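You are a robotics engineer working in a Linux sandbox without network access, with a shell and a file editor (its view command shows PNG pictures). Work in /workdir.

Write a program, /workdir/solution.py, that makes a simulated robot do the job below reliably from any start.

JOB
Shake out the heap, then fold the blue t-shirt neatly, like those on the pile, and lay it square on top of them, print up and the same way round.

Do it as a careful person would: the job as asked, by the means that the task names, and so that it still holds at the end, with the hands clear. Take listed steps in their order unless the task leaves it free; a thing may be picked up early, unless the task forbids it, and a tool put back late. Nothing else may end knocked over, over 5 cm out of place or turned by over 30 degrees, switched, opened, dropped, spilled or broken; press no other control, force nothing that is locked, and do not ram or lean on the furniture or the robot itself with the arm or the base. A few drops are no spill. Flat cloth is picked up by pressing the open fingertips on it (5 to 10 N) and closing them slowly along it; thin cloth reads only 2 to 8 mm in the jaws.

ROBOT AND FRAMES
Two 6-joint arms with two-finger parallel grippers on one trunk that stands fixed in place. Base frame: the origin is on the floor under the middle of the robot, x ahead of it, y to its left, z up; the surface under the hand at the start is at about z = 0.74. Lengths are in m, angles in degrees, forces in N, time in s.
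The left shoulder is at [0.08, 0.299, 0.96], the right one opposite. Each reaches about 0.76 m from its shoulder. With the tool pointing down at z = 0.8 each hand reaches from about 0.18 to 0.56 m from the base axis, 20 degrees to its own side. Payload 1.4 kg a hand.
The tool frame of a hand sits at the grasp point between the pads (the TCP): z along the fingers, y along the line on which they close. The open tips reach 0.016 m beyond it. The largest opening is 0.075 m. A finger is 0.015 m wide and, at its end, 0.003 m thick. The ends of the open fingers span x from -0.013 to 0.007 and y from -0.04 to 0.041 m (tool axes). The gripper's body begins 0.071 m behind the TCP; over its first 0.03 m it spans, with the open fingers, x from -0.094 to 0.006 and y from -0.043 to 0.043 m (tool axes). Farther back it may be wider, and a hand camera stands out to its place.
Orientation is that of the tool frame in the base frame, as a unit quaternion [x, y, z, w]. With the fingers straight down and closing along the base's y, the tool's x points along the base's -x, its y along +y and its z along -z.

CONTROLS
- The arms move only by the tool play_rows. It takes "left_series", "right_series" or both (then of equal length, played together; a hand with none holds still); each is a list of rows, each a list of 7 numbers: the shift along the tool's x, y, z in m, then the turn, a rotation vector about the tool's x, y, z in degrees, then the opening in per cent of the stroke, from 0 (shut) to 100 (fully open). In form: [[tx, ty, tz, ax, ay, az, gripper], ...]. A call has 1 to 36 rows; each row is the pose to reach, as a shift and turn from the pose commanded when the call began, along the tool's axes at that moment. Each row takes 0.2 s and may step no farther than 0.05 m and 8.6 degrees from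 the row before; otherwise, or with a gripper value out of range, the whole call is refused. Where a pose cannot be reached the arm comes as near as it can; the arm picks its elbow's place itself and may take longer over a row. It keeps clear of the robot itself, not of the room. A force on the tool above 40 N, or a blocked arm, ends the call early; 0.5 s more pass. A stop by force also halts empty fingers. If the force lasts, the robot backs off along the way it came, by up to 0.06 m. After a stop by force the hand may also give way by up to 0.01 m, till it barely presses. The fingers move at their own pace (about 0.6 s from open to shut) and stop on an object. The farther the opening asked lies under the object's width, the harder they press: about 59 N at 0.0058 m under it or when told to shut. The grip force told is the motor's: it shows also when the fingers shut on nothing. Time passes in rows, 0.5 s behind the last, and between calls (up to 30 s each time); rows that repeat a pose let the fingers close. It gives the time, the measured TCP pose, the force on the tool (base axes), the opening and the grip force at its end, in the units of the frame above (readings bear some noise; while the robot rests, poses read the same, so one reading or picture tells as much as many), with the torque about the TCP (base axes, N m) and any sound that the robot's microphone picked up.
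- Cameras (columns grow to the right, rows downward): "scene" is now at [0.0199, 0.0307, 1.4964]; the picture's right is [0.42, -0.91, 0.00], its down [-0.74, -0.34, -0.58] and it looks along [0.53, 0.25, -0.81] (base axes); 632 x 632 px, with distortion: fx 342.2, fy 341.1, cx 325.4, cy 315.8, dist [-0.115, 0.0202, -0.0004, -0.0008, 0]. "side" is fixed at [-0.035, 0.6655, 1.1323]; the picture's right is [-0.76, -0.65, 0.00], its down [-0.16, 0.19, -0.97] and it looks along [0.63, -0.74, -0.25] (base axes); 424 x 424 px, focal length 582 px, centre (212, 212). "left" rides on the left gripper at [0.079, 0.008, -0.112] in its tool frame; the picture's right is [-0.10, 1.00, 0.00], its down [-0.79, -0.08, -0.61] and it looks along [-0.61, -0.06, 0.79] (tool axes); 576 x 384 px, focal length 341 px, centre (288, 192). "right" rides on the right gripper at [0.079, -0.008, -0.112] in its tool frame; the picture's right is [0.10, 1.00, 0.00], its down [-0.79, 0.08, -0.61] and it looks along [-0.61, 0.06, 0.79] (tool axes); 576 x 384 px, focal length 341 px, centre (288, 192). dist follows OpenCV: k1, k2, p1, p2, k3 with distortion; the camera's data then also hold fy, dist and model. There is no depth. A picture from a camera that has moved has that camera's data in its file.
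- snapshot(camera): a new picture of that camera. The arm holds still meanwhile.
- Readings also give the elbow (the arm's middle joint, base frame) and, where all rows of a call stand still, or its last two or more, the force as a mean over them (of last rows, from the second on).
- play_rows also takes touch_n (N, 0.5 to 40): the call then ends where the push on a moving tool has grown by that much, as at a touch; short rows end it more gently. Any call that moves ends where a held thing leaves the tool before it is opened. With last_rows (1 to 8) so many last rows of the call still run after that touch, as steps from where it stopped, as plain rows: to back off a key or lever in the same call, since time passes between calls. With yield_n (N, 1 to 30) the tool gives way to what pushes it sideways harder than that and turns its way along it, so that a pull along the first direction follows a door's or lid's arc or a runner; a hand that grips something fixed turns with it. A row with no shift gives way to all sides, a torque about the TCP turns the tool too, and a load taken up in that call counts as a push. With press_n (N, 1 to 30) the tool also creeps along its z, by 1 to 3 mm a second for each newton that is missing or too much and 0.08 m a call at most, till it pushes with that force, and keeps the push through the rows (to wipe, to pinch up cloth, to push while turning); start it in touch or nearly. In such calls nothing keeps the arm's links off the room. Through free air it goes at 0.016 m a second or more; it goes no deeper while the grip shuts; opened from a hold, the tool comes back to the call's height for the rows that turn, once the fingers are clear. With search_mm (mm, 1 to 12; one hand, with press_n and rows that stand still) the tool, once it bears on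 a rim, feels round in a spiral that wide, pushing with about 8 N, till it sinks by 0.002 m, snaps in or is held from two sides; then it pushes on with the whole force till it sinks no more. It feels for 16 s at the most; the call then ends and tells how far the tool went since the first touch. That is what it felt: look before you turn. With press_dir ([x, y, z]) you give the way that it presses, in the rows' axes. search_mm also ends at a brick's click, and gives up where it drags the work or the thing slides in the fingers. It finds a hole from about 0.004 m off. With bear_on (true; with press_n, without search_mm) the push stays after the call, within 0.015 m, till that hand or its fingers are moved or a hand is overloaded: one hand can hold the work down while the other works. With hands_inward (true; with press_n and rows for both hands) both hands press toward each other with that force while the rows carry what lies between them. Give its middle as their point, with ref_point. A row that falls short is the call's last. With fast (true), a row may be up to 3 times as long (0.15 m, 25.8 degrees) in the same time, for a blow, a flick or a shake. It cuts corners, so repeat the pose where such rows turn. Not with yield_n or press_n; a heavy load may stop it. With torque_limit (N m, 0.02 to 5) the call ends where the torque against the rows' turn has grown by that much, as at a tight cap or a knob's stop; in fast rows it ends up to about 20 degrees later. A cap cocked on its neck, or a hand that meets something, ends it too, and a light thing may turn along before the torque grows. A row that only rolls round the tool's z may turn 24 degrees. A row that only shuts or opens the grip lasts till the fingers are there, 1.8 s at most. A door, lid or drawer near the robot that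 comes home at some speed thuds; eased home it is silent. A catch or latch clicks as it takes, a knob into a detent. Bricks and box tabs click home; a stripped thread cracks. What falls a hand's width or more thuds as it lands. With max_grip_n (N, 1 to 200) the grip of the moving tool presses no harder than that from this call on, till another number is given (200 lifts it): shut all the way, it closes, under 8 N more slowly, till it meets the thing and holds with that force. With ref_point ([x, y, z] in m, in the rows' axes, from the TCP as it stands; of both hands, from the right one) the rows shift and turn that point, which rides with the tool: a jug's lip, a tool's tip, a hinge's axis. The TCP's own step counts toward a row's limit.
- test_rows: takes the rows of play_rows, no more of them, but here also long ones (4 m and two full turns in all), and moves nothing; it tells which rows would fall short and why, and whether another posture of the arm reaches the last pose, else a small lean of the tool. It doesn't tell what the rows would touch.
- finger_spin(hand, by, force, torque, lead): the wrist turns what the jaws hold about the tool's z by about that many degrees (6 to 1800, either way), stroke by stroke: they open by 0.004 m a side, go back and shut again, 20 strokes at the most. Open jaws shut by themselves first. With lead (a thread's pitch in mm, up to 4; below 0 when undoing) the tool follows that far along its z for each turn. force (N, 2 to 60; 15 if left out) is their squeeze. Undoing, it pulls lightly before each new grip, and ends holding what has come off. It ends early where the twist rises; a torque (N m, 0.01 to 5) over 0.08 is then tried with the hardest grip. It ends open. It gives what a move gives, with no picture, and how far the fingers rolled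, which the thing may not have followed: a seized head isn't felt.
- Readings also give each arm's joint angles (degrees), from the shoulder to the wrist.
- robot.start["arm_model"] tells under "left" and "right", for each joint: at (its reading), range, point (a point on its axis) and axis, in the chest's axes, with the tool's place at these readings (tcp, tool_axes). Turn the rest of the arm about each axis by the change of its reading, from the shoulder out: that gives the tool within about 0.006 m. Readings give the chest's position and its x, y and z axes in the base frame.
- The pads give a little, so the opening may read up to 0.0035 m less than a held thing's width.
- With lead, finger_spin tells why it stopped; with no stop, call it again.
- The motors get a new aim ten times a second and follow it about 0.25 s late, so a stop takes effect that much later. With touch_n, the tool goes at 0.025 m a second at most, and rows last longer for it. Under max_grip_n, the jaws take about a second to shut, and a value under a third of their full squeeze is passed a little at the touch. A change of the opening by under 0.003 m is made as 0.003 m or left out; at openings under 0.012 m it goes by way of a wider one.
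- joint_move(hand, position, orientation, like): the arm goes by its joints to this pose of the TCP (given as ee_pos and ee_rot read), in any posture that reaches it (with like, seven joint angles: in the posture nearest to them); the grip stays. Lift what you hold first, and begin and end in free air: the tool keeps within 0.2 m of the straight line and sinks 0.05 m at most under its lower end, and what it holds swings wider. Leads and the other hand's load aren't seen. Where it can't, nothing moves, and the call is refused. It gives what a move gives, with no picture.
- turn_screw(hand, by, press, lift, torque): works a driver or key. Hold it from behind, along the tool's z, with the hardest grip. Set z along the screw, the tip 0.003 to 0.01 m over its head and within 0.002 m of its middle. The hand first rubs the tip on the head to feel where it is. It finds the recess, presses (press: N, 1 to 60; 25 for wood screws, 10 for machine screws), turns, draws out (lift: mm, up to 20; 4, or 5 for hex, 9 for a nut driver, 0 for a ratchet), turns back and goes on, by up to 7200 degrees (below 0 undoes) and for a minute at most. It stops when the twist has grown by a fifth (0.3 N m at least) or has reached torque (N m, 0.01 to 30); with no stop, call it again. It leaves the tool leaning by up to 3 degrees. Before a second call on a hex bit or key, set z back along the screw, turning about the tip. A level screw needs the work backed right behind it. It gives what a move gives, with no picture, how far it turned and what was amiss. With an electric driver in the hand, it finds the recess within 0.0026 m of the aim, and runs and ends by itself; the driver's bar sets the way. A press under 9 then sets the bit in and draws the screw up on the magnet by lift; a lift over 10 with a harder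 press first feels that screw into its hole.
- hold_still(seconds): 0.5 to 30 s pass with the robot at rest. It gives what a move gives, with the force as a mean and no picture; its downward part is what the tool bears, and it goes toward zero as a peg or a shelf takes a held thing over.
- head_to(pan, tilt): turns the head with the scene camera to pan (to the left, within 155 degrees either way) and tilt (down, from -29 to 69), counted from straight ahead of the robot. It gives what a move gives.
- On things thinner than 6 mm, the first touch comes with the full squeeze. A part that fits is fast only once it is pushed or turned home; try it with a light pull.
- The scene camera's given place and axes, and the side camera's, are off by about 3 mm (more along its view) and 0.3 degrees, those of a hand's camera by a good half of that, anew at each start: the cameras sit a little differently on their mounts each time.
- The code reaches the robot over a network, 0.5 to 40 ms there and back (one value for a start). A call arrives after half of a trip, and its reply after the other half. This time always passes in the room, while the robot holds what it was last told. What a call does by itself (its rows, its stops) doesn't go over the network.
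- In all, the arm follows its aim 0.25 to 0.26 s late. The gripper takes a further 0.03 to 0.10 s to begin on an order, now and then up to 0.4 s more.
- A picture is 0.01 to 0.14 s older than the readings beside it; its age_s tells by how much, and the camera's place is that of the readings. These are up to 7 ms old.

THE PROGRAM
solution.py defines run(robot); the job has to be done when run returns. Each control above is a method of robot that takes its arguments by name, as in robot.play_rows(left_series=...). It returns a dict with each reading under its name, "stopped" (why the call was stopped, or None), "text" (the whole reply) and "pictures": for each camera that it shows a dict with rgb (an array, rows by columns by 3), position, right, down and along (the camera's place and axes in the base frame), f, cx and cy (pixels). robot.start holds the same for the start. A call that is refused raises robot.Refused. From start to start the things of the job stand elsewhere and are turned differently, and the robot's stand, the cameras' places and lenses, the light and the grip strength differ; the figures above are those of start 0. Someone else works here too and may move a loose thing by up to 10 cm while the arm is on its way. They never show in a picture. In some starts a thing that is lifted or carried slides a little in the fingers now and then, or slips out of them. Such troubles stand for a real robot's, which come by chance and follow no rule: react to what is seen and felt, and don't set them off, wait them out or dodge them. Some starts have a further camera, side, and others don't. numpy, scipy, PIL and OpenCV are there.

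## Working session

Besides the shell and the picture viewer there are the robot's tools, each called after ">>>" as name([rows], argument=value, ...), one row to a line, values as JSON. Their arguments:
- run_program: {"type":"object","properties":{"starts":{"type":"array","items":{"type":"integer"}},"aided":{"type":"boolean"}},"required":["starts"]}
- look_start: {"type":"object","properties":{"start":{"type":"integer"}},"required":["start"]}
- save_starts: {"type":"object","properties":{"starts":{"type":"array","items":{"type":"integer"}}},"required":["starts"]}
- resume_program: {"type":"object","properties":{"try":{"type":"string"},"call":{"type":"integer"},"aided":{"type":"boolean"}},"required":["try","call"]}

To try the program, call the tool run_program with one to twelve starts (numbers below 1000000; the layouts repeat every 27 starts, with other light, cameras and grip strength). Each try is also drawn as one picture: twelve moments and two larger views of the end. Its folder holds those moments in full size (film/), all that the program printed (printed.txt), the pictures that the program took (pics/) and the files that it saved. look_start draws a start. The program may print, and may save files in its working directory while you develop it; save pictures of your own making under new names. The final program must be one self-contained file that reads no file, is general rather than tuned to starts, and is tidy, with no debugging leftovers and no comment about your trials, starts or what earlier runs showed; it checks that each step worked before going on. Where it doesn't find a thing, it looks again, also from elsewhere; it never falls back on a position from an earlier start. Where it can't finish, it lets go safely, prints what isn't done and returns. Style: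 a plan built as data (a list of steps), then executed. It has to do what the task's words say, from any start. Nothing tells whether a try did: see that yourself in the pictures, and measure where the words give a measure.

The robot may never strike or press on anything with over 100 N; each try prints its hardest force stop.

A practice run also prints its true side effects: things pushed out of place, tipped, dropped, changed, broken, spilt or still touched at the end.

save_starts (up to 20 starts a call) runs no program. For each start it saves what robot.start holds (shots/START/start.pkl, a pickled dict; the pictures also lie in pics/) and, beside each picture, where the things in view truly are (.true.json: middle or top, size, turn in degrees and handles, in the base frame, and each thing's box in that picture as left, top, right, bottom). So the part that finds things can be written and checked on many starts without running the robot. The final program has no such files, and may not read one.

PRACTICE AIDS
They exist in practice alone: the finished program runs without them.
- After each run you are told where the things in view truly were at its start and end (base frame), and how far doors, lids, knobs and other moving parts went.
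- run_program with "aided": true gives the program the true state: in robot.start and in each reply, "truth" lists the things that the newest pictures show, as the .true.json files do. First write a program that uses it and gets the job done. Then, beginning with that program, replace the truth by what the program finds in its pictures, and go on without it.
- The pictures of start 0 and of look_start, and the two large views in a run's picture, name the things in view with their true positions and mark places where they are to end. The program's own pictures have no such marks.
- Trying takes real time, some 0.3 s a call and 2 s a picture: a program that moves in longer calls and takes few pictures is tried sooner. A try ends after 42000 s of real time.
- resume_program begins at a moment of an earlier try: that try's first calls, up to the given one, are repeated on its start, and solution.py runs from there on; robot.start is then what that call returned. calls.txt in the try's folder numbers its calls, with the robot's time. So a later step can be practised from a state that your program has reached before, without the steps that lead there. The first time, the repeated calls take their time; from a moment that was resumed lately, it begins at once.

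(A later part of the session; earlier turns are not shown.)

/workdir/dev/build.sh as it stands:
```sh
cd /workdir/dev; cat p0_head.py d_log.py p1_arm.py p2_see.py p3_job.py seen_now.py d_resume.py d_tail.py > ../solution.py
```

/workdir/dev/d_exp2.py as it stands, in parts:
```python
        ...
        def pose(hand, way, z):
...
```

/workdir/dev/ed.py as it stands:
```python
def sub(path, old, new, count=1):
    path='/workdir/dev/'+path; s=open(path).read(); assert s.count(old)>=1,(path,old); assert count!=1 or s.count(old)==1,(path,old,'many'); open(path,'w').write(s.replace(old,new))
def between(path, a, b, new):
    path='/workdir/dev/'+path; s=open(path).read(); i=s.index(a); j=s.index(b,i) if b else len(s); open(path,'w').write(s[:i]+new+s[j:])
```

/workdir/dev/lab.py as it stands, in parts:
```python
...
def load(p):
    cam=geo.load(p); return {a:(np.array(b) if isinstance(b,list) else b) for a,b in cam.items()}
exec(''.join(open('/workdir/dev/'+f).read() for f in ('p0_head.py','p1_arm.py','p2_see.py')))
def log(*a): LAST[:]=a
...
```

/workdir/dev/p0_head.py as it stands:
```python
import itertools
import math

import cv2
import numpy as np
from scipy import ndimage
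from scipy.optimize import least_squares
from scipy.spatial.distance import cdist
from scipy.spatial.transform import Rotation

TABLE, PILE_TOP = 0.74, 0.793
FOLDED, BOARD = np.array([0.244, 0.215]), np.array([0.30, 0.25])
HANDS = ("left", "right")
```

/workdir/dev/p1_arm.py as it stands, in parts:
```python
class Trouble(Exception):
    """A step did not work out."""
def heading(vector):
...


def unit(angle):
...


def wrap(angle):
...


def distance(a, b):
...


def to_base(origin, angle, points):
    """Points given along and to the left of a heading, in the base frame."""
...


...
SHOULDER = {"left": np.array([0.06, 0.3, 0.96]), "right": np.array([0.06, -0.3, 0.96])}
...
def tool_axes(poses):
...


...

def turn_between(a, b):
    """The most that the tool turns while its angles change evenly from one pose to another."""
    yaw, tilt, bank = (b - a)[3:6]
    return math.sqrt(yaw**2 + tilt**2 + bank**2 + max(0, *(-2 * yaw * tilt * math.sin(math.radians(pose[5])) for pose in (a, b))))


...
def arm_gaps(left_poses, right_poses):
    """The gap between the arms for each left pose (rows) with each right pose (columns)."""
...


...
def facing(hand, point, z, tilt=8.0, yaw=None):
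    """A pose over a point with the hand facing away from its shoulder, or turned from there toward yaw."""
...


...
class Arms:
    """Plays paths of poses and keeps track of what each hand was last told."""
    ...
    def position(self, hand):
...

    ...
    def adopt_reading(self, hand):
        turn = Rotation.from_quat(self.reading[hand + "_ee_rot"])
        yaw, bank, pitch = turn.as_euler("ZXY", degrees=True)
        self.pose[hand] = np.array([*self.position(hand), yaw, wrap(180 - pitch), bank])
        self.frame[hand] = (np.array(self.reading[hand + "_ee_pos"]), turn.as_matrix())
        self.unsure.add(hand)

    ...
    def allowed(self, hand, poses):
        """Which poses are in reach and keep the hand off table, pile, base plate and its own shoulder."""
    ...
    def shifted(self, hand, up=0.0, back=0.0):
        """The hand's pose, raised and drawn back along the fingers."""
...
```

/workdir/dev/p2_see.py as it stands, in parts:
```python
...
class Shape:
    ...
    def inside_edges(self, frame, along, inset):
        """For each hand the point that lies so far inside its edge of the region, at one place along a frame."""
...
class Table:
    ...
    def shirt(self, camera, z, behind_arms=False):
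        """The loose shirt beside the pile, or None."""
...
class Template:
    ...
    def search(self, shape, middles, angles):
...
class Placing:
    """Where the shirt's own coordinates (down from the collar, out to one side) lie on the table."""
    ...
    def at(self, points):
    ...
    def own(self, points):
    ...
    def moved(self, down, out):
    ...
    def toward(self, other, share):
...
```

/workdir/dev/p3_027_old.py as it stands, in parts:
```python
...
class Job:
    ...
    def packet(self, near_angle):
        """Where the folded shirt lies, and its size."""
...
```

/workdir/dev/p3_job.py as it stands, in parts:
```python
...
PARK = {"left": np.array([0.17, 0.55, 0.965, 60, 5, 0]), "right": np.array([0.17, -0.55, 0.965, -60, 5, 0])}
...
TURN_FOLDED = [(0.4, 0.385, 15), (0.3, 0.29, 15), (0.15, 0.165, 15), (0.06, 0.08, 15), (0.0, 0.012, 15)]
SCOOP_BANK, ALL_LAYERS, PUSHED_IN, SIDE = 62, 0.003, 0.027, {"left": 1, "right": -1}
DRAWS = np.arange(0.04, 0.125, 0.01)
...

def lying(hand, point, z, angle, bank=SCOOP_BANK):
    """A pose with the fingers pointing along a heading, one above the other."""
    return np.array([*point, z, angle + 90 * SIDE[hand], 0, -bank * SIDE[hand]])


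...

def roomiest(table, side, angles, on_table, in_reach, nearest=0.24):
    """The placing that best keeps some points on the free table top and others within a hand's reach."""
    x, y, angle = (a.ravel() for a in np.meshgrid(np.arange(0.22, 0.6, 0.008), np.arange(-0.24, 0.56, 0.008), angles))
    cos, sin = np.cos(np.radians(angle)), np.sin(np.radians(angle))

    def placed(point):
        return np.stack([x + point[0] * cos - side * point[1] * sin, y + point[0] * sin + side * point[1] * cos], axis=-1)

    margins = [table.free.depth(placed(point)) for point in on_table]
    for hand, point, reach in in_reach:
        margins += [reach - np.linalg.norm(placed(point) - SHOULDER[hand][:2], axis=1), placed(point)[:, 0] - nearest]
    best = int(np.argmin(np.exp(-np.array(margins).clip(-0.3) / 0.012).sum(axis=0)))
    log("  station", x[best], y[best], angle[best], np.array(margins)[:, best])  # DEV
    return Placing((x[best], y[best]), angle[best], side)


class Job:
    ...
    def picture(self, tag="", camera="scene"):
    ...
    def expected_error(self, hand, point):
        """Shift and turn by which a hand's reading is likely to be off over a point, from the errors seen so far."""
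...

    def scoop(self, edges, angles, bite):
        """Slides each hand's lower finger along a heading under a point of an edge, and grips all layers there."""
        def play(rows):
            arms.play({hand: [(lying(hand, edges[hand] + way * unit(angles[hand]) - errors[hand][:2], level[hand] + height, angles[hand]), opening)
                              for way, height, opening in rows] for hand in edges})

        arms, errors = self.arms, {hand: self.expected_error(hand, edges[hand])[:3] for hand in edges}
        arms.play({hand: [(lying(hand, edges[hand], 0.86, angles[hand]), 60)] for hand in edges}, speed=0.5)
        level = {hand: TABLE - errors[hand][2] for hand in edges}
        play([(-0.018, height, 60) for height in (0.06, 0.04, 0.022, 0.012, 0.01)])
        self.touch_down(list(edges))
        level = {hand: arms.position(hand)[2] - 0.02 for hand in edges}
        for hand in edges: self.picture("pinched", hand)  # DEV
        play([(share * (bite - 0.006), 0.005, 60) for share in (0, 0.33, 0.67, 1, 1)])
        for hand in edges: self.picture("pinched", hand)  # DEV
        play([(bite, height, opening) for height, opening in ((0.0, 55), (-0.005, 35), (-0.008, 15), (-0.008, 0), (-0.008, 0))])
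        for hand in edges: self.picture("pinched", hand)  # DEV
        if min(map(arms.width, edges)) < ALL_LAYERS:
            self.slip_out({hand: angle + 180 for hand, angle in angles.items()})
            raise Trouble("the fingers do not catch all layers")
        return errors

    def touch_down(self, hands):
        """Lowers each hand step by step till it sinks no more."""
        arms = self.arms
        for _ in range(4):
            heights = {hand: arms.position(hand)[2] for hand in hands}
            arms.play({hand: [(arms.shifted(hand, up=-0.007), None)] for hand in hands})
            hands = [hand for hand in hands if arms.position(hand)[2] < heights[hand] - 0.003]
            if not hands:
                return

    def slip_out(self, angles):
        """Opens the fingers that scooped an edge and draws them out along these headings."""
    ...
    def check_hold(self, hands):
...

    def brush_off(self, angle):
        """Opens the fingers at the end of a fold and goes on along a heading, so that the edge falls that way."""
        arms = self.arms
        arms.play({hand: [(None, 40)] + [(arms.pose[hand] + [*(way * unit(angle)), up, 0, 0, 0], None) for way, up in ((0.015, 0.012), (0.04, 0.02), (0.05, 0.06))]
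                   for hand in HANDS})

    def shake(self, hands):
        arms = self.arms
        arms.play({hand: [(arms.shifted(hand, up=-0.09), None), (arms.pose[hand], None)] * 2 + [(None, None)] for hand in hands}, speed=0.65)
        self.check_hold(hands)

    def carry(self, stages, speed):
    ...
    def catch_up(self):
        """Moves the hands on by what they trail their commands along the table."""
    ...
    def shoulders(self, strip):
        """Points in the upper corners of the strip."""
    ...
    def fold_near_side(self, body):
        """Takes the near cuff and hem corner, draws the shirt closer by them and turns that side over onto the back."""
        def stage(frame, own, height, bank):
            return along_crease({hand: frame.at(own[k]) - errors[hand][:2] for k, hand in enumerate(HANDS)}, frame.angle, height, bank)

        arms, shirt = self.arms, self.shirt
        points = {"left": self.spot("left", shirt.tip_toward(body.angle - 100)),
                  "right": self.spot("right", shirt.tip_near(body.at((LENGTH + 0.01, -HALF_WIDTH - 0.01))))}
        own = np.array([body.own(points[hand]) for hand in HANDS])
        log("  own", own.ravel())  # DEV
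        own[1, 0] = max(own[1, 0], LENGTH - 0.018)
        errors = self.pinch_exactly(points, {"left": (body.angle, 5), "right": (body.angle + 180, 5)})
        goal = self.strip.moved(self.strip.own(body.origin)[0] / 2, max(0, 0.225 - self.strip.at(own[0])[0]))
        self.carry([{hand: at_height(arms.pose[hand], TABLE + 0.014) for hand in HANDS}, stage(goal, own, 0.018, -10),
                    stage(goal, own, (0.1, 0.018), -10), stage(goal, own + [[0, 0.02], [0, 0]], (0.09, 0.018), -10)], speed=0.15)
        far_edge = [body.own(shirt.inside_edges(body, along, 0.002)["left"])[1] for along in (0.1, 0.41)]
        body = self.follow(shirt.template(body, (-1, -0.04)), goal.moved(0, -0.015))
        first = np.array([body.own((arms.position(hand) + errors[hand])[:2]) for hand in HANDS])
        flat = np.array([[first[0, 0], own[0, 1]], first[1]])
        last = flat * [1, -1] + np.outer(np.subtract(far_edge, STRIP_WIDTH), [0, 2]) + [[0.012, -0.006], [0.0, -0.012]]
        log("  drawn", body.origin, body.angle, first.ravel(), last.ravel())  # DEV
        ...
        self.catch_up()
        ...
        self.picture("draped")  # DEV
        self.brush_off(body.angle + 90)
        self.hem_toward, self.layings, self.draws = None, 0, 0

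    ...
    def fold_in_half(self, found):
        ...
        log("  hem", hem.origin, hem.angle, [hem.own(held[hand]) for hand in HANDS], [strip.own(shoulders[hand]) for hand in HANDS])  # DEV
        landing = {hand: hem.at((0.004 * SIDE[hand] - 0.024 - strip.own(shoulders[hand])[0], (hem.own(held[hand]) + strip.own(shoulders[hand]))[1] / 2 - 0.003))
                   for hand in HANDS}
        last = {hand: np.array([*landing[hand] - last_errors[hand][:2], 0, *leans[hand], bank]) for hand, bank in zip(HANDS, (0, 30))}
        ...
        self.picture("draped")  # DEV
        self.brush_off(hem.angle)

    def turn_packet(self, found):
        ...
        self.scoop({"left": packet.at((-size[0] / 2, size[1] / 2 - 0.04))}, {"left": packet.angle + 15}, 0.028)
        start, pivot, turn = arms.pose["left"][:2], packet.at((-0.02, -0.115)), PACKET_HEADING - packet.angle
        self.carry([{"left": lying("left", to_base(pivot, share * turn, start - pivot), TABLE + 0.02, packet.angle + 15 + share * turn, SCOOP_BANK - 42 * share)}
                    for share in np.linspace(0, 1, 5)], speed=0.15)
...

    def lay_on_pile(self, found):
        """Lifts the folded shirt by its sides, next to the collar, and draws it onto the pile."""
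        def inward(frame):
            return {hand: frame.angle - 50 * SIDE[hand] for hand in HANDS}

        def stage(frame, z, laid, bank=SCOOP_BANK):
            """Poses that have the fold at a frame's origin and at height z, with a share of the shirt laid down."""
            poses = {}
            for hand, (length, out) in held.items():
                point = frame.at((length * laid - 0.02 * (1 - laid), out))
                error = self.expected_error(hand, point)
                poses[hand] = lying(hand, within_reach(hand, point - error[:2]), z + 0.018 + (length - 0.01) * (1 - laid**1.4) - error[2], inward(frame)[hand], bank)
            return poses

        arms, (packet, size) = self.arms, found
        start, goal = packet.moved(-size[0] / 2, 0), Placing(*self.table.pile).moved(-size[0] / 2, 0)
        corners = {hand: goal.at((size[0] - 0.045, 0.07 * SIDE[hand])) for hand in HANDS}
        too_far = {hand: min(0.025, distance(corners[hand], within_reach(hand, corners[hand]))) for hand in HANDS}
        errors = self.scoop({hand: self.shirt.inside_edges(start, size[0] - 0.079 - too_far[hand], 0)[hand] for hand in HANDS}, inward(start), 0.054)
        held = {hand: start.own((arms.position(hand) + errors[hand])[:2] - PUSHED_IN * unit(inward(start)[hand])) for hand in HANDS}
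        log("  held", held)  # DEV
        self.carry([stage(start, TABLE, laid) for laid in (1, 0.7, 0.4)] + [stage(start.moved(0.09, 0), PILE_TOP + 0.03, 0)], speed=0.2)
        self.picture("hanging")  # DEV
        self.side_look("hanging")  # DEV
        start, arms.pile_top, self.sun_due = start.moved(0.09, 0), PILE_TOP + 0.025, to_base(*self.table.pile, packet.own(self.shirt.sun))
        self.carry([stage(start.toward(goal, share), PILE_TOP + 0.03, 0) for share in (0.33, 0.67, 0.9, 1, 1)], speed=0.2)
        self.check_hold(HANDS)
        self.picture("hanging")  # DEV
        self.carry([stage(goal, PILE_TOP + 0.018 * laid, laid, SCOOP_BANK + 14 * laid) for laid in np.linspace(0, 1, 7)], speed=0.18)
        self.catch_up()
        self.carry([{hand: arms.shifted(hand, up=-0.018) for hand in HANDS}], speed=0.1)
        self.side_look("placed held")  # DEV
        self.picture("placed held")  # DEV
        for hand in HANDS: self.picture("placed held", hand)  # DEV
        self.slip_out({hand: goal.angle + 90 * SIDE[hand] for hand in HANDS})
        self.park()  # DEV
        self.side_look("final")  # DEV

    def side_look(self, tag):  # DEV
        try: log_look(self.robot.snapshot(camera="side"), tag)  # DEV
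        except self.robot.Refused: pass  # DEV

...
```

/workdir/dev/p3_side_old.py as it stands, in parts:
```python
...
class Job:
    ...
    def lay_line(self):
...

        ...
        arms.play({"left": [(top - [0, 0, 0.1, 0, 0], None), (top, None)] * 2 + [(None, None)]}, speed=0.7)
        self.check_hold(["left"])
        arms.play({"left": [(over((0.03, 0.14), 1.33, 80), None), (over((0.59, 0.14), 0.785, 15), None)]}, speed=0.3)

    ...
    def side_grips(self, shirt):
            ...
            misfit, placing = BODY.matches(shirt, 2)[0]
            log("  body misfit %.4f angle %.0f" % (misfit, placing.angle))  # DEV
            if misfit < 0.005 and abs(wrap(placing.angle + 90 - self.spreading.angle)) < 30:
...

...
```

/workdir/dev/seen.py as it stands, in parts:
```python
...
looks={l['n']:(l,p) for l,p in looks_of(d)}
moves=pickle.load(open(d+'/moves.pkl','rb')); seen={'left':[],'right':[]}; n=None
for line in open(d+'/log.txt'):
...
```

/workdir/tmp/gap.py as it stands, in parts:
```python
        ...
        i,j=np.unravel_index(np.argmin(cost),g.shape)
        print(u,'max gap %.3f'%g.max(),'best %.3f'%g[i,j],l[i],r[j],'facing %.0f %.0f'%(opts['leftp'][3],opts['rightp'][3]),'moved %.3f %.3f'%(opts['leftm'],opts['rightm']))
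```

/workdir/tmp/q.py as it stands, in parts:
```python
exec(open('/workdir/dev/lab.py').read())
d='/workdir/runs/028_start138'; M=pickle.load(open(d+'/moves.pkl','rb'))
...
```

>>> resume_program(try="028_start142", call=103, aided=true)

```text
start 142: the program ran to its end; ended at 190 s after 32 calls; force stops 0; side effects: none; picture: runs/032_start142/film.png
truly, at the start (base frame, m): blue t-shirt middle [0.52, 0.311, 0.775], its own corners (two of the hem, then the upper outer ends) [[0.525, 0.391, 0.742], [0.543, 0.316, 0.741], [0.422, 0.294, 0.741], [0.593, 0.372, 0.743]], the middle of its top edge [0.467, 0.22, 0.741], 17% lying open; folded blue t-shirt middle [0.476, -0.274, 0.783], turned -79.0 degrees; folded blue t-shirt middle [0.469, -0.27, 0.762], turned -82.0 degrees; shirt board middle [0.465, -0.275, 0.746], turned -80.0 degrees
truly, at the end (base frame, m): blue t-shirt middle [0.465, -0.279, 0.808], its own corners (two of the hem, then the upper outer ends) [[0.566, -0.219, 0.798], [0.603, -0.334, 0.812], [0.441, -0.298, 0.806], [0.453, -0.305, 0.813]], the middle of its top edge [0.564, -0.279, 0.806], 27% lying open; folded blue t-shirt middle [0.476, -0.274, 0.783], turned -79.0 degrees; folded blue t-shirt middle [0.469, -0.27, 0.762], turned -82.0 degrees; shirt board middle [0.465, -0.275, 0.746], turned -80.0 degrees
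```

```bash
cd /workdir; python3 dev/judge.py 032 | tail -2; S=420 C=4 python3 dev/all.py 032 "heap,pinched:hand,hanging:side,placed held,placed held:hand,final" 142; grep -B4 "^  held" runs/032_start142/log.txt | cut -c1-170 | grep -v LOOK
```

```text
   placed held corners [[-117, -100], [-109, 111], [101, -120], [80, 112]] neck [ 75 -16] hem [[82, 49], [105, -85]] high 51 mean 19
   final corners [[-117, -100], [-109, 112], [108, -114], [96, 91]] neck [ 85 -22] hem [[99, 37], [113, -83]] high 46 mean 15
      l [0.562 0.16  0.733] y22 t0 b-62 err=[ 2  4 13] F=[-8  0  5] w=7.7
      r [0.522 0.035 0.741] y-58 t0 b62 err=[ 3 -1 13] F=[-3 -4  6] w=7.0
  held {'left': array([0.178, 0.094]), 'right': array([ 0.18 , -0.089])}
```

View /workdir/tmp/a.jpg

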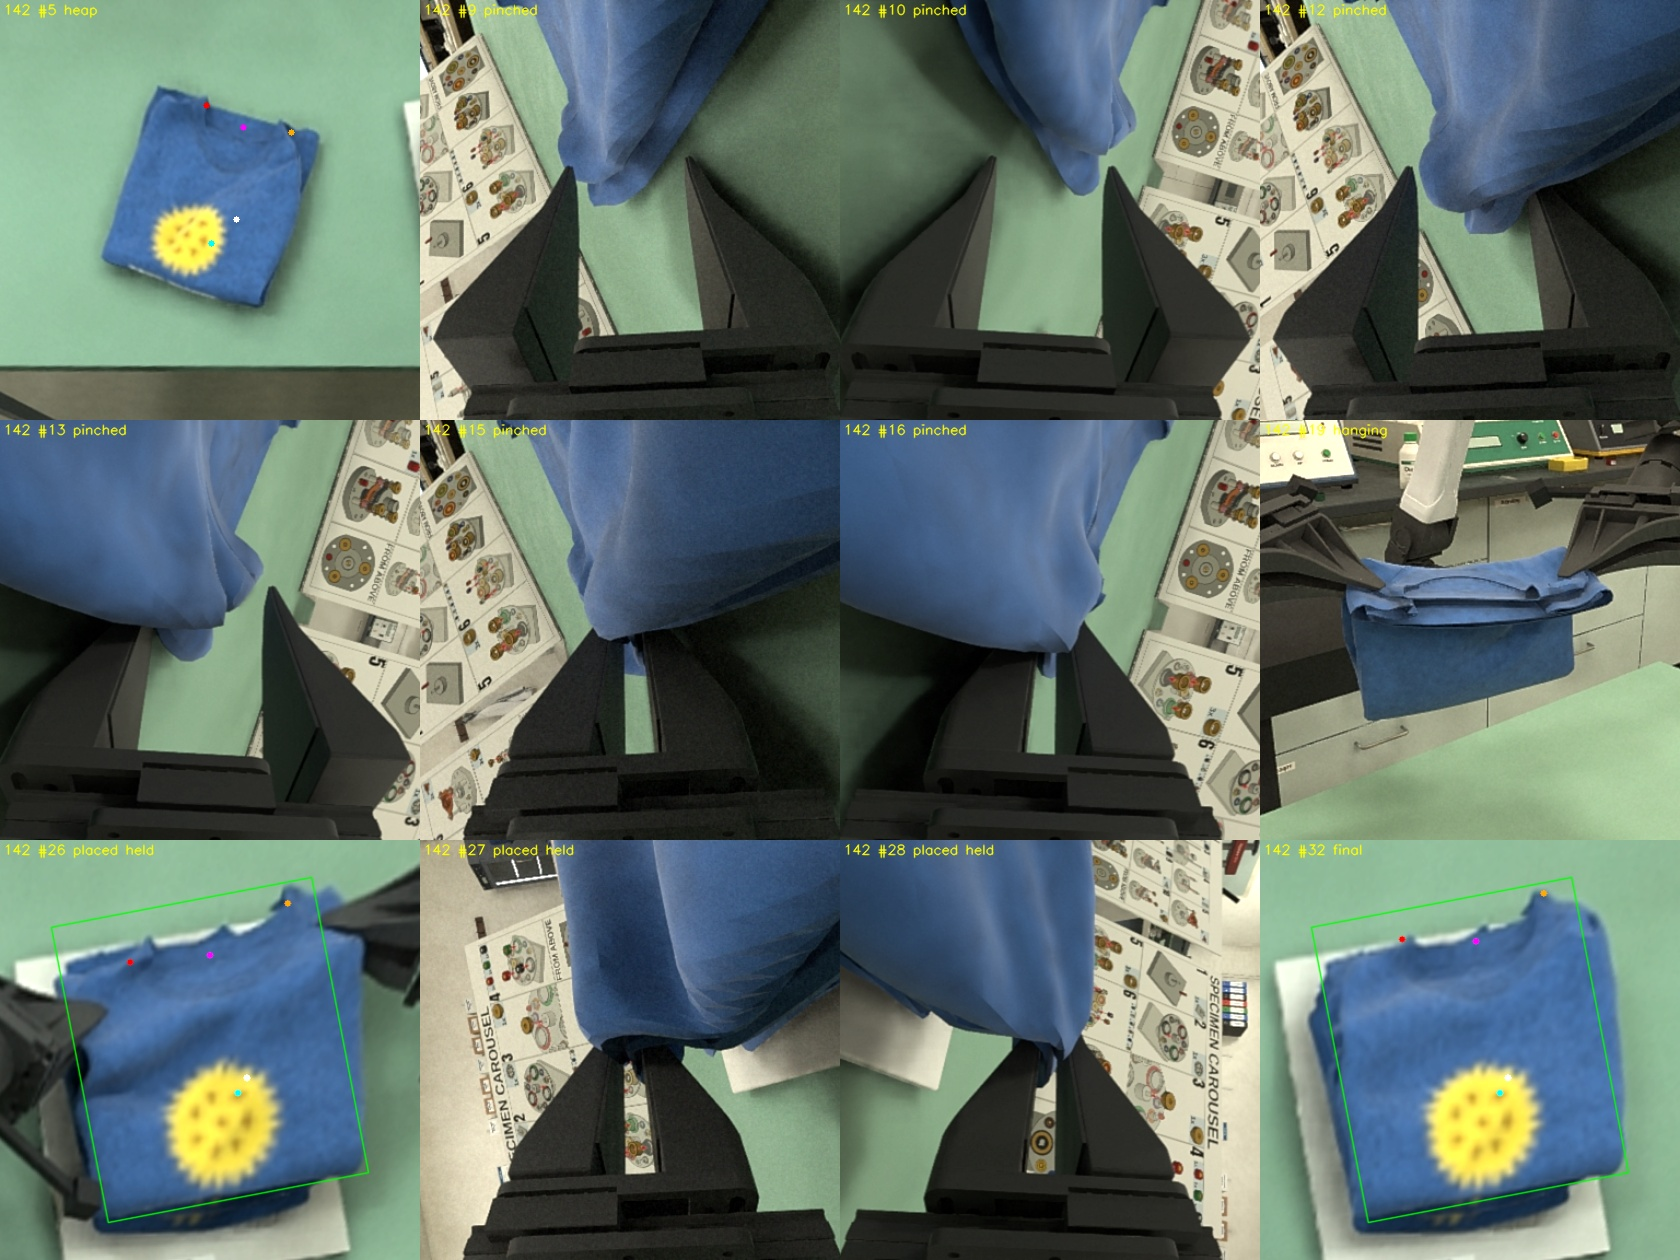

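```bash
cd /workdir; cat > /tmp/r.py <<'EOF'
exec(open('/workdir/dev/lab.py').read())
A=Arms.__new__(Arms); A.pile_top=PILE_TOP
for st in (135,137,139,141,142,143,151,158):
    d=f'/workdir/runs/028_start{st}'; txt=open(d+'/log.txt').read()
    A.pile=eval(re.findall(r'  pile (.*)',txt)[-1].replace('array','np.array'))
    part=txt[txt.index('STEP fold it in half'):]; m=re.search(r'  hem \[(.*?)\] (\S+)',part); ang=float(m[2])
    n=int(re.search(r'#(\d+) t=',part[m.end():])[1]); M={m['n']:m for m in pickle.load(open(d+'/moves.pkl','rb'))}
    row=M[n]['rows'][-1]; print(st,'angle %.0f'%ang,{h:row[h][:6].round(2) for h in HANDS},'gap',arm_gaps(row['left'][None,:6],row['right'][None,:6]).round(3), 'first',{h:M[n]['rows'][0][h][:6].round(2) for h in HANDS})
    for bl,br in ((-60,0),(-60,-15),(-60,-30),(-45,-30),(-60,-45),(-30,0),(-30,15)):
        P={}
        for h,b in zip(HANDS,(bl,br)):
            c=np.array([[*row[h][:3],ang+90+y,t,b] for y in range(-30,31,10) for t in range(-15,46,5)]); P[h]=c[A.allowed(h,c)]
        if min(map(len,P.values()))==0: print('   ',bl,br,'none',[len(p) for p in P.values()]); continue
        g=arm_gaps(P['left'],P['right']); i,j=np.unravel_index(g.argmax(),g.shape)
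        print('   ',bl,br,'gap %.3f'%g.max(),(P['left'][i,3:5]-[ang+90,0]).round(),(P['right'][j,3:5]-[ang+90,0]).round())
EOF
python3 /tmp/r.py | cut -c1-330
```

```text
135 angle -61 {'left': array([ 0.57, -0.01,  0.76, -1.5 , 28.  ,  0.  ]), 'right': array([ 0.45, -0.06,  0.78, 33.5 , 21.  , 36.  ])} gap [[0.037]] first {'left': array([ 0.4 ,  0.35,  0.79, -1.5 ,  3.73,  0.  ]), 'right': array([ 0.26,  0.3 ,  0.81, 74.37, 36.63,  1.  ])}
    -60 0 gap 0.104 [-30.   5.] [ 0. 45.]
    -60 -15 gap 0.105 [-30.   5.] [20. 45.]
    -60 -30 gap 0.106 [-30.   5.] [30. 45.]
    -45 -30 gap 0.104 [  0. -15.] [30. 45.]
    -60 -45 gap 0.107 [-30.   5.] [30. 45.]
    -30 0 gap 0.098 [-30.  15.] [10. 45.]
    -30 15 gap 0.099 [-30.  15.] [-20.  45.]
137 angle -60 {'left': array([ 0.6 ,  0.01,  0.77, -0.5 , 31.  ,  0.  ]), 'right': array([ 0.45, -0.05,  0.77, 34.5 , 21.  , 30.  ])} gap [[0.035]] first {'left': array([ 0.41,  0.36,  0.79, -0.5 ,  3.73,  0.  ]), 'right': array([ 0.26,  0.29,  0.81, 75.37, 33.63,  1.  ])}
    -60 0 gap 0.121 [-20.   0.] [ 0. 45.]
    -60 -15 gap 0.121 [-20.   0.] [10. 45.]
    -60 -30 gap 0.122 [-20.   0.] [10. 45.]
    -45 -30 gap 0.117 [-30.  15.] [30. 35.]
    -60 -45 gap 0.123 [-20.   0.] [20. 45.]
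    -30 0 gap 0.103 [-30.  20.] [10. 45.]
    -30 15 gap 0.106 [-30.  20.] [ 0. 45.]
139 angle -66 {'left': array([ 0.58, -0.04,  0.78, -7.  , 34.  ,  0.  ]), 'right': array([ 0.44, -0.1 ,  0.76, 28.  , 15.  , 36.  ])} gap [[0.041]] first {'left': array([ 0.42,  0.34,  0.8 , -7.  ,  3.73,  0.  ]), 'right': array([ 0.28,  0.27,  0.79, 63.07, 30.73,  1.  ])}
    -60 0 gap 0.115 [  0. -15.] [ 0. 45.]
    -60 -15 gap 0.115 [  0. -15.] [10. 45.]
    -60 -30 gap 0.116 [  0. -15.] [10. 45.]
    -45 -30 gap 0.113 [-30.  15.] [20. 40.]
    -60 -45 gap 0.117 [  0. -15.] [20. 45.]
    -30 0 gap 0.104 [-30.  20.] [10. 45.]
    -30 15 gap 0.111 [-30.  20.] [-10.  45.]
141 angle -68 {'left': array([  0.6 ,  -0.  ,   0.76, -13.5 ,  34.  ,   0.  ]), 'right': array([ 0.44, -0.04,  0.77, 27.5 , 21.  , 30.  ])} gap [[0.035]] first {'left': array([ 0.46,  0.36,  0.79, -7.5 ,  3.73,  0.  ]), 'right': array([ 0.29,  0.3 ,  0.8 , 62.57, 39.53,  1.  ])}
    -60 0 gap 0.125 [-10.   0.] [30. 45.]
    -60 -15 gap 0.125 [-10.   0.] [30. 45.]
    -60 -30 gap 0.125 [-10.   0.] [30. 45.]
    -45 -30 gap 0.114 [-30.  20.] [30. 45.]
    -60 -45 gap 0.125 [-10.   0.] [30. 45.]
    -30 0 gap 0.092 [-30.  25.] [30. 45.]
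    -30 15 gap 0.093 [-30.  25.] [20. 45.]
142 angle -56 {'left': array([ 0.62,  0.02,  0.76, -4.  , 34.  ,  0.  ]), 'right': array([ 0.48, -0.06,  0.77, 31.  , 15.  , 30.  ])} gap [[0.037]] first {'left': array([0.4 , 0.36, 0.79, 2.  , 3.73, 0.  ]), 'right': array([ 0.25,  0.29,  0.8 , 77.87, 33.63,  1.  ])}
    -60 0 gap 0.120 [-30.  10.] [ 0. 45.]
    -60 -15 gap 0.120 [-30.  10.] [10. 45.]
    -60 -30 gap 0.121 [-30.  10.] [10. 45.]
    -45 -30 gap 0.117 [-30.  15.] [10. 45.]
    -60 -45 gap 0.121 [-30.  10.] [20. 40.]
    -30 0 gap 0.102 [-30.  20.] [ 0. 45.]
    -30 15 gap 0.108 [-30.  20.] [ 0. 45.]
143 angle -49 {'left': array([ 0.61,  0.09,  0.77, 11.  , 28.  ,  0.  ]), 'right': array([ 0.5 ,  0.  ,  0.76, 46.  , 21.  , 30.  ])} gap [[0.038]] first {'left': array([ 0.36,  0.39,  0.79, 11.  ,  3.73,  0.  ]), 'right': array([ 0.23,  0.29,  0.79, 86.87, 31.63,  1.  ])}
    -60 0 gap 0.114 [-10. -15.] [ 0. 45.]
    -60 -15 gap 0.114 [-10. -15.] [20. 45.]
    -60 -30 gap 0.115 [-10. -15.] [30. 45.]
    -45 -30 gap 0.113 [-10. -10.] [30. 45.]
    -60 -45 gap 0.116 [-10. -15.] [30. 45.]
    -30 0 gap 0.109 [-30.  10.] [ 0. 45.]
    -30 15 gap 0.110 [ 10. -15.] [-20.  45.]
151 angle -54 {'left': array([ 0.62,  0.04,  0.76, -1.  , 31.  ,  0.  ]), 'right': array([ 0.49, -0.06,  0.76, 40.  , 15.  , 30.  ])} gap [[0.05]] first {'left': array([0.39, 0.36, 0.79, 5.  , 3.73, 0.  ]), 'right': array([ 0.26,  0.27,  0.79, 75.07, 30.73,  1.  ])}
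    -60 0 gap 0.127 [-10. -10.] [ 0. 45.]
    -60 -15 gap 0.127 [-10. -10.] [10. 45.]
    -60 -30 gap 0.127 [-10. -10.] [10. 45.]
    -45 -30 gap 0.125 [-20.   5.] [10. 45.]
    -60 -45 gap 0.128 [-10. -10.] [20. 40.]
    -30 0 gap 0.119 [-30.  20.] [ 0. 45.]
    -30 15 gap 0.121 [-30.  20.] [-10.  45.]
158 angle -47 {'left': array([ 0.59,  0.11,  0.77, 14.5 , 25.  ,  0.  ]), 'right': array([ 0.48,  0.01,  0.77, 49.5 , 21.  , 30.  ])} gap [[0.041]] first {'left': array([ 0.33,  0.4 ,  0.77, 14.5 ,  3.31,  0.  ]), 'right': array([  0.21,   0.29,   0.79, 113.01,  52.46,   0.43])}
    -60 0 gap 0.119 [-20. -10.] [ 0. 45.]
    -60 -15 gap 0.119 [-20. -10.] [20. 45.]
    -60 -30 gap 0.120 [-20. -10.] [30. 45.]
    -45 -30 gap 0.119 [-10. -15.] [30. 45.]
    -60 -45 gap 0.121 [-20. -10.] [30. 45.]
    -30 0 gap 0.116 [  0. -15.] [ 0. 45.]
    -30 15 gap 0.116 [  0. -15.] [-20.  45.]
```

```bash
cd /workdir; cat > /tmp/e.py <<'EOF'
exec(open('/workdir/dev/ed.py').read())
f='p3_job.py'
sub('p1_arm.py','''def turn_between(a, b):''','''def pose_of(tip, turn):
    yaw, bank, pitch = turn.as_euler("ZXY", degrees=True)
    return np.array([*tip, yaw, wrap(180 - pitch), bank])


def blend(a, b, share):
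    """The pose that lies this share of the shortest way from one pose to another."""
    first, last = (Rotation.from_matrix(tool_axes(pose)) for pose in (a, b))
    return pose_of((a + share * (b - a))[:3], Rotation.from_rotvec(share * (last * first.inv()).as_rotvec()) * first)


def turn_between(a, b):''')
sub('p1_arm.py','''        yaw, bank, pitch = turn.as_euler("ZXY", degrees=True)
        self.pose[hand] = np.array([*self.position(hand), yaw, wrap(180 - pitch), bank])
''','''        self.pose[hand] = pose_of(self.position(hand), turn)
''')
between(f,'def lying(','def roomiest','''def lying(point, z, angle, side, bank=SCOOP_BANK):
    """A pose with the fingers pointing along a heading, one above the other; the camera is to their right if side is 1."""
    return np.array([*point, z, angle + 90 * side, 0, -bank * side])


def within_reach(hand, point, reach=0.776):
    away = point - SHOULDER[hand][:2]
    return point - max(0, np.linalg.norm(away) - reach) * unit(heading(away))


''')
between(f,'    def scoop(','    def touch_down','''    def scoop(self, edges, angles, bite, sides=SIDE):
        """Slides each hand's lower finger along a heading under a point of an edge, grips all layers and draws the edge back out.

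        Returns where the fingertips then are.
        """
        def play(rows):
            arms.play({hand: [(lying(edges[hand] + way * unit(angles[hand]) - errors[hand][:2], level[hand] + height, angles[hand], sides[hand]), opening)
                              for way, height, opening in rows] for hand in edges})

        arms, errors = self.arms, {hand: self.expected_error(hand, edges[hand])[:3] for hand in edges}
        arms.play({hand: [(lying(edges[hand], 0.86, angles[hand], sides[hand]), 60)] for hand in edges}, speed=0.5)
        level = {hand: TABLE - errors[hand][2] for hand in edges}
        play([(-0.018, height, 60) for height in (0.06, 0.04, 0.022, 0.012, 0.01)])
        self.touch_down(list(edges))
        level = {hand: arms.position(hand)[2] - 0.02 for hand in edges}
        play([(share * (bite - 0.006), 0.005, 60) for share in (0, 0.33, 0.67, 1, 1)]
             + [(bite, height, opening) for height, opening in ((0.0, 55), (-0.005, 35), (-0.008, 15), (-0.008, 0), (-0.008, 0))])
        tips = {hand: (arms.position(hand) + errors[hand])[:2] - (bite - REAL_BITE) * unit(angles[hand]) for hand in edges}
        play([(REAL_BITE, 0.016, 0)] * 2)
        return tips

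''')
sub(f,"SCOOP_BANK, ALL_LAYERS, PUSHED_IN, SIDE = 62, 0.003, 0.027, ","SCOOP_BANK, ALL_LAYERS, REAL_BITE, SIDE = 62, 0.0054, 0.027, ")
sub(f,'''[{"left": lying("left", to_base(pivot, share * turn, start - pivot), TABLE + 0.02, packet.angle + 15 + share * turn, SCOOP_BANK - 42 * share)}''',
 '''[{"left": lying(to_base(pivot, share * turn, start - pivot), TABLE + 0.02, packet.angle + 15 + share * turn, 1, SCOOP_BANK - 42 * share)}''')
sub(f,'''        start, pivot, turn = arms.pose["left"]''','''        self.check_hold(["left"])
        start, pivot, turn = arms.pose["left"]''')
between(f,'    def lay_on_pile(','    def side_look','''    def lay_on_pile(self, found):
        """Lifts the folded shirt by its sides, next to the collar, and draws it onto the pile."""
        def inward(frame):
            return {hand: frame.angle - (55 if far else 50) * SIDE[hand] for hand in HANDS}

        def stage(frame, z, laid, bank=SCOOP_BANK, lifted=1.0):
            """Poses that have the fold at a frame's origin and at height z, with a share of the shirt laid down."""
            poses = {}
            for hand, (length, out) in held.items():
                point = frame.at((length * laid - 0.02 * (1 - laid), out))
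                error = self.expected_error(hand, point)
                point, height = within_reach(hand, point - error[:2]), z + 0.018 + (length - 0.01) * (1 - laid**1.4) - error[2]
                poses[hand] = lying(point, height, inward(frame)[hand], sides[hand], bank)
                if far and hand == "right":  # stretched out, this hand holds its edge upright
                    poses[hand] = blend(poses[hand], facing(hand, point, height + 0.025 * laid, 78) + [0, 0, 0, 12, 0, 25], lifted)
            return poses

        arms, (packet, size) = self.arms, found
        start, goal = packet.moved(-size[0] / 2, 0), Placing(*self.table.pile).moved(0.004 - size[0] / 2, 0)
        corner = goal.at((size[0] - 0.06, -0.09))
        far = distance(corner, SHOULDER["right"][:2]) > 0.68
        goal.origin += (within_reach("right", corner) - corner).clip(-0.01, 0.01)
        sides = {"left": 1, "right": 1 if far else -1}
        tips = self.scoop(self.shirt.inside_edges(start, size[0] - 0.079 - 0.01 * self.scoops, 0), inward(start), 0.054 + 0.006 * self.scoops, sides)
        self.picture("scooped")  # DEV
        if min(map(arms.width, HANDS)) < ALL_LAYERS - 0.0008 * self.scoops:
            self.scoops = min(self.scoops + 1, 3)
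            self.slip_out({hand: start.angle + 90 * SIDE[hand] for hand in HANDS})
            raise Trouble("the fingers do not catch all layers")
        held = {hand: start.own(tips[hand]) for hand in HANDS}
        log("  held", held)  # DEV
        self.carry([stage(start, TABLE, laid, lifted=1 - laid) for laid in (1, 0.7, 0.4)] + [stage(start.moved(0.09, 0), PILE_TOP + 0.03, 0)], speed=0.2)
        self.picture("hanging")  # DEV
        self.side_look("hanging")  # DEV
        start, arms.pile_top, self.sun_due = start.moved(0.09, 0), PILE_TOP + 0.025, to_base(*self.table.pile, packet.own(self.shirt.sun))
        self.carry([stage(start.toward(goal, share), PILE_TOP + 0.03, 0) for share in (0.33, 0.67, 0.9, 1, 1)], speed=0.2)
        self.check_hold(HANDS)
        self.picture("hanging")  # DEV
        self.carry([stage(goal, PILE_TOP + 0.012 * laid, laid, SCOOP_BANK + 12 * laid) for laid in np.linspace(0, 1, 7)], speed=0.18)
        self.catch_up(down=0.016)
        self.side_look("placed held")  # DEV
        self.picture("placed held")  # DEV
        for hand in HANDS: self.picture("placed held", hand)  # DEV
        self.slip_out({hand: goal.angle + 90 * SIDE[hand] for hand in HANDS})
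        self.side_look("placed held")  # DEV

''')
# half fold
between(f,'    def brush_off(','    def shake(','''    def brush_off(self, angle, way):
        """Opens the fingers at the end of a fold and goes on along a heading, so that the edge falls that way."""
        arms = self.arms
        arms.play({hand: [(None, 40)] + [(arms.pose[hand] + [*(ahead * unit(angle)), up, 0, 0, 0], None) for ahead, up in way] for hand in HANDS})

    def comb(self, frame, length, error):
        """Passes the open left hand just above the folded cloth, along a frame up to its origin, so that a raised edge falls flat."""
        def over(along, height):
            return np.array([*frame.at((along, 0)), TABLE + height, frame.angle, 30, 0]) - [*error, 0, 0, 0]

        arms = self.arms
        arms.play({"right": [(arms.shifted("right", up=0.07), None), (PARK["right"], 50)]}, speed=0.55)
        arms.play({"left": [(over(along, height), 90) for along, height in ((-length / 2, 0.09), (-length, 0.08), (-length, 0.034))]})
        height = 0.027 + arms.pose["left"][2] - arms.position("left")[2]
        arms.play({"left": [(over(along, height + up), None) for along, up in ((0.01 - length, 0), (0, 0), (0.004, 0.06))]}, speed=0.15)

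''')
sub(f,'self.brush_off(body.angle + 90)','self.brush_off(body.angle + 90, [(0.015, 0.012), (0.04, 0.02), (0.05, 0.06)])')
sub(f,'''        self.brush_off(hem.angle)
''','''        self.brush_off(hem.angle, [(0.015, 0.008), (0.055, 0.014), (0.06, 0.06)])
        self.picture("draped")  # DEV
        self.comb(hem.moved(0.015, 0), 0.11, last_errors["left"])
''')
sub(f,'''        landing = {hand: hem.at((0.004 * SIDE[hand] - 0.024 - strip.own(shoulders[hand])[0], (hem.own(held[hand]) + strip.own(shoulders[hand]))[1] / 2 - 0.003))
                   for hand in HANDS}''','''        middle = (hem.own(sum(held.values()) / 2) + strip.own(sum(shoulders.values()) / 2))[1] / 2 - 0.003
        span = max(distance(*held.values()), distance(*shoulders.values())) + 0.008
        landing = {hand: hem.at((0.004 * SIDE[hand] - 0.02 - strip.own(shoulders[hand])[0], middle + SIDE[hand] * span / 2)) for hand in HANDS}''')
EOF
python3 /tmp/e.py && python3 dev/seen.py 028_start143 100 && python3 dev/mock2.py 8,15 half pile | cut -c1-250
```

```text
{'left': array([-0.001,  0.002, -0.007,  0.004, -0.003, -0.018]), 'right': array([ 0.   ,  0.003, -0.   , -0.002, -0.007,  0.004])}
survey ok 2s cpu0.5 d0 a6 g35 | far ok 16s cpu0.6 d15 a55 g35 | near ok 16s cpu0.5 d0 a52 g35 | closer ok 9s cpu0.1 d0 a12 g35 | half ok 23s cpu0.3 d0 a22 g34 | 
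    r [ 0.42  0.01  0.72 38.   15.    0.  ] [ 0.  0.  0.  0. 12.  0.] 0.035
    r [ 0.26  0.29  0.72 60.   20.    0.  ] [ 0.  0.  0. 18. 12.  0.] 0.072
    r [ 0.26  0.29  0.72 60.   20.    0.  ] [ 0.  0.  0. 18. 12.  0.] 0.072
    r [ 0.23  0.33  0.76 78.   32.    0.  ] [ 0.  0.  0. 12.  9.  0.] 0.084
    l [ 0.59  0.01  0.76  3.   25.    0.  ] [ 0.  0.  0. -6.  6.  0.] 0.039
    l [ 0.62 -0.04  0.78 -3.   31.    0.  ] [ 0.  0.  0. -6. 12.  0.] 0.042
    l [ 0.62 -0.04  0.82 -3.   31.    0.  ] [ 0.  0.  0. -6. 15.  0.] 0.041
turn ok 16s cpu0.1 d0 a6 g35 | Traceback (most recent call last):
  File "/workdir/dev/mock2.py", line 92, in <module>
    synth([(0,0.1),(0.24,0.1),(0.24,-0.1),(0,-0.1)],g['Placing'](g['to_base'](pv,tn,st_.at((0.42,0))-pv),st_.angle+180+tn)); step('pile',lambda:job.lay_on_pile(job.packet_points_away()))
                                                                                                                             ~~~~^^^^^^^^^^^^^^^^^^^^^^^^^^^^^^^^^^^^^^^^^^^^^^^^^^^^^^^^^
  File "/workdir/dev/mock2.py", line 66, in step
    try: f(); res='ok'
         ~^^
  File "/workdir/dev/mock2.py", line 92, in <lambda>
    synth([(0,0.1),(0.24,0.1),(0.24,-0.1),(0,-0.1)],g['Placing'](g['to_base'](pv,tn,st_.at((0.42,0))-pv),st_.angle+180+tn)); step('pile',lambda:job.lay_on_pile(job.packet_points_away()))
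                                                                                                                                                ~~~~~~~~~~~~~~~^^^^^^^^^^^^^^^^^^^^^^^^^^
  File "/workdir/solution.py", line 1273, in lay_on_pile
    tips = self.scoop(self.shirt.inside_edges(start, size[0] - 0.079 - 0.01 * self.scoops, 0), inward(start), 0.054 + 0.006 * self.scoops, sides)
                                                                              ^^^^^^^^^^^
AttributeError: 'Job' object has no attribute 'scoops'. Did you mean: 'scoop'?
```

```bash
cd /workdir; cat dev/pinches.py; python3 dev/pinches.py 028 | grep -E "138|148|158|136" | head -70 | cut -c1-200
```

```text
exec(open('/workdir/dev/lab.py').read())
rows=[]
for run in sys.argv[1].split(','):
  for d in rundirs(run):
    if not os.path.exists(d+'/moves.pkl'): continue
    for m in pickle.load(open(d+'/moves.pkl','rb')):
        R=m['rows']; r=m['r']
        if len(R)<2 or r['stopped']: continue
        for h in R[-1]:
            if R[-1][h][6]==0 and R[-2][h][6]>10:
                c=R[-1][h]; rot=Rotation.from_quat(r[h+'_ee_rot']); tip=r[h+'_ee_pos']+rot.apply([0,0,0.016]); e=to_local(c[:2],c[3],tip[:2])
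                away=c[:2]-SHOULDER[h][:2]
                rows.append((d.split('/')[-1],m['n'],h[0],np.linalg.norm(away),wrap(c[3]-heading(away)),c[4],R[-2][h][6],np.degrees(np.arcsin(rot.apply([0,1,0])[2])),e[0]*1000,e[1]*1000,tip[2],r[h+'_wrist_force'][2],r[h+'_gripper_width']*1000))
A=np.array([r[3:] for r in rows]); H=np.array([r[2] for r in rows]); miss=A[:,-1]<0.7
print(len(rows),miss.sum())
for r in rows:
    if r[-1]<0.7: print('%s #%d %s d%.2f yaw%4.0f t%3.0f o%3.0f bank%5.1f along%4.0f lat%4.0f z%.3f F%3.0f w%.1f'%r)
for h in 'lr':
  for name,sel in (('near',(A[:,0]<0.45)&(abs(A[:,1])<60)),('mid',(A[:,0]>=0.45)&(A[:,0]<0.6)),('far',A[:,0]>=0.6),('sideways',abs(A[:,1])>=60)):
    k=sel&(H==h)
    if k.any(): print(h,name,k.sum(),'miss',miss[k].sum(),'mean',A[k][:,4:].mean(0).round(3),'sd',A[k][:,4:].std(0).round(3))
if len(sys.argv)>2:
  for r in sorted(rows,key=lambda r:r[5]):
    if r[5]>=float(sys.argv[2]): print('%s #%d %s d%.2f yaw%4.0f t%3.0f o%3.0f bank%5.1f along%4.0f lat%4.0f z%.3f F%3.0f w%.1f'%r)
028_start136 #102 l d0.28 yaw -73 t  5 o 50 bank  2.9 along  -2 lat  15 z0.743 F 11 w0.0
028_start138 #24 l d0.50 yaw   0 t  8 o 50 bank -1.2 along   5 lat  -7 z0.745 F  5 w0.0
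028_start138 #26 l d0.49 yaw   0 t  8 o 65 bank -1.8 along   6 lat  -7 z0.744 F  9 w0.0
028_start138 #28 l d0.48 yaw   0 t  8 o 80 bank -1.7 along  10 lat  -6 z0.746 F  8 w0.6
028_start138 #43 l d0.51 yaw   0 t  8 o 50 bank -1.3 along   3 lat  -6 z0.744 F  6 w0.0
028_start138 #45 l d0.50 yaw   0 t  8 o 65 bank -1.5 along   4 lat  -6 z0.743 F  9 w0.0
028_start138 #47 l d0.50 yaw   0 t  8 o 80 bank -1.6 along   8 lat  -7 z0.746 F  7 w0.0
028_start138 #62 l d0.52 yaw   0 t 11 o 50 bank -1.3 along   5 lat  -7 z0.745 F  6 w0.0
028_start138 #64 l d0.52 yaw   0 t  8 o 65 bank -1.3 along   5 lat  -5 z0.745 F  9 w0.0
028_start148 #66 r d0.47 yaw  77 t  5 o 50 bank -1.4 along   2 lat  -6 z0.751 F  2 w0.0
028_start148 #68 r d0.48 yaw  76 t  5 o 65 bank -1.4 along  -3 lat  -7 z0.746 F  1 w0.0
028_start148 #90 l d0.40 yaw   0 t  8 o 50 bank -0.2 along   7 lat  -2 z0.741 F  4 w0.0
028_start148 #101 l d0.41 yaw   0 t  8 o 50 bank -0.2 along   8 lat  -1 z0.742 F  4 w0.0
028_start158 #101 l d0.49 yaw   0 t  8 o 50 bank -0.4 along   6 lat  -2 z0.747 F  6 w0.0
l far 5 miss 0 mean [ 0.136 17.103  2.788  0.749  5.44   3.06 ] sd [0.383 4.554 2.498 0.007 1.877 1.076]
```

```bash
cd /workdir; S=300 C=6 python3 dev/all.py 028 "missed:hand,line,laid" 138 148 158; grep -E "grips|MISS|STEP|LOOK (line|laid)" runs/028_start138/log.txt | cut -c1-150 | head -30
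```

```text
STEP find the pile and the shirt t 0.0
  grips {'left': array([0.418, 0.242])} {'left': array([ 0.414,  0.243,  0.728, -9.203,  8.   ,  0.   ])} 0.035
STEP shake out the heap t 3.1
  grips {'left': array([0.424, 0.24 ])} {'left': array([ 0.42 ,  0.241,  0.728, -9.36 ,  8.   ,  0.   ])} 0.035
  #14 LOOK laid {'centre': [0.49, 0.035, 0.761], 'top_z': 0.802, 'own_corners': [[0.441, 0.151, 0.742], [0.494, 0.159, 0.744], [0.555, 0.118, 0.743], 
  grips {'left': array([0.438, 0.134])} {'left': array([  0.434,   0.136,   0.728, -23.709,   8.   ,   0.   ])} 0.035
STEP spread the shirt t 21.1
  grips {'left': array([0.5 , 0.15])} {'left': array([  0.496,   0.151,   0.725, -18.825,   8.   ,   0.   ])} 0.035
  grips {'left': array([0.5 , 0.15])} {'left': array([  0.496,   0.151,   0.725, -18.825,   8.   ,   0.   ])} 0.035
  #22 LOOK line {'centre': [0.486, 0.153, 0.752], 'top_z': 0.784, 'own_corners': [[0.432, 0.046, 0.778], [0.475, -0.029, 0.761], [0.454, 0.308, 0.762]
  grips {'left': array([0.56 , 0.334]), 'right': array([ 0.494, -0.066])} {'left': array([0.555, 0.334, 0.723, 3.89 , 8.   , 0.   ]), 'right': array([
  MISS ['left']
  grips {'left': array([0.555, 0.321])} {'left': array([0.55 , 0.321, 0.723, 2.424, 8.   , 0.   ])} 0.035
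  MISS ['left']
  grips {'left': array([0.55 , 0.308])} {'left': array([0.545, 0.308, 0.724, 0.924, 8.   , 0.   ])} 0.035
  MISS ['left']
  #33 LOOK laid {'centre': [0.492, 0.153, 0.751], 'top_z': 0.782, 'own_corners': [[0.437, 0.045, 0.776], [0.476, -0.032, 0.76], [0.468, 0.308, 0.762],
  grips {'left': array([0.422, 0.246])} {'left': array([ 0.418,  0.247,  0.728, -8.484,  8.   ,  0.   ])} 0.035
STEP spread the shirt t 72.1
  grips {'left': array([0.574, 0.328])} {'left': array([0.568, 0.328, 0.722, 3.118, 8.   , 0.   ])} 0.035
  grips {'left': array([0.574, 0.328])} {'left': array([0.568, 0.328, 0.722, 3.118, 8.   , 0.   ])} 0.035
  #41 LOOK line {'centre': [0.493, 0.159, 0.751], 'top_z': 0.781, 'own_corners': [[0.44, 0.035, 0.779], [0.478, -0.029, 0.756], [0.465, 0.315, 0.762],
  grips {'left': array([0.572, 0.344]), 'right': array([ 0.5  , -0.068])} {'left': array([0.566, 0.344, 0.722, 4.912, 8.   , 0.   ]), 'right': array([
  MISS ['left']
  grips {'left': array([0.567, 0.331])} {'left': array([0.561, 0.331, 0.723, 3.506, 8.   , 0.   ])} 0.035
  MISS ['left']
  grips {'left': array([0.561, 0.318])} {'left': array([0.556, 0.318, 0.723, 2.066, 8.   , 0.   ])} 0.035
  MISS ['left']
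  #52 LOOK laid {'centre': [0.499, 0.156, 0.75], 'top_z': 0.782, 'own_corners': [[0.442, 0.038, 0.775], [0.48, -0.03, 0.755], [0.48, 0.311, 0.762], [0
  grips {'left': array([0.43 , 0.246])} {'left': array([ 0.426,  0.247,  0.728, -8.303,  8.   ,  0.   ])} 0.035
```

View /workdir/tmp/a.jpg

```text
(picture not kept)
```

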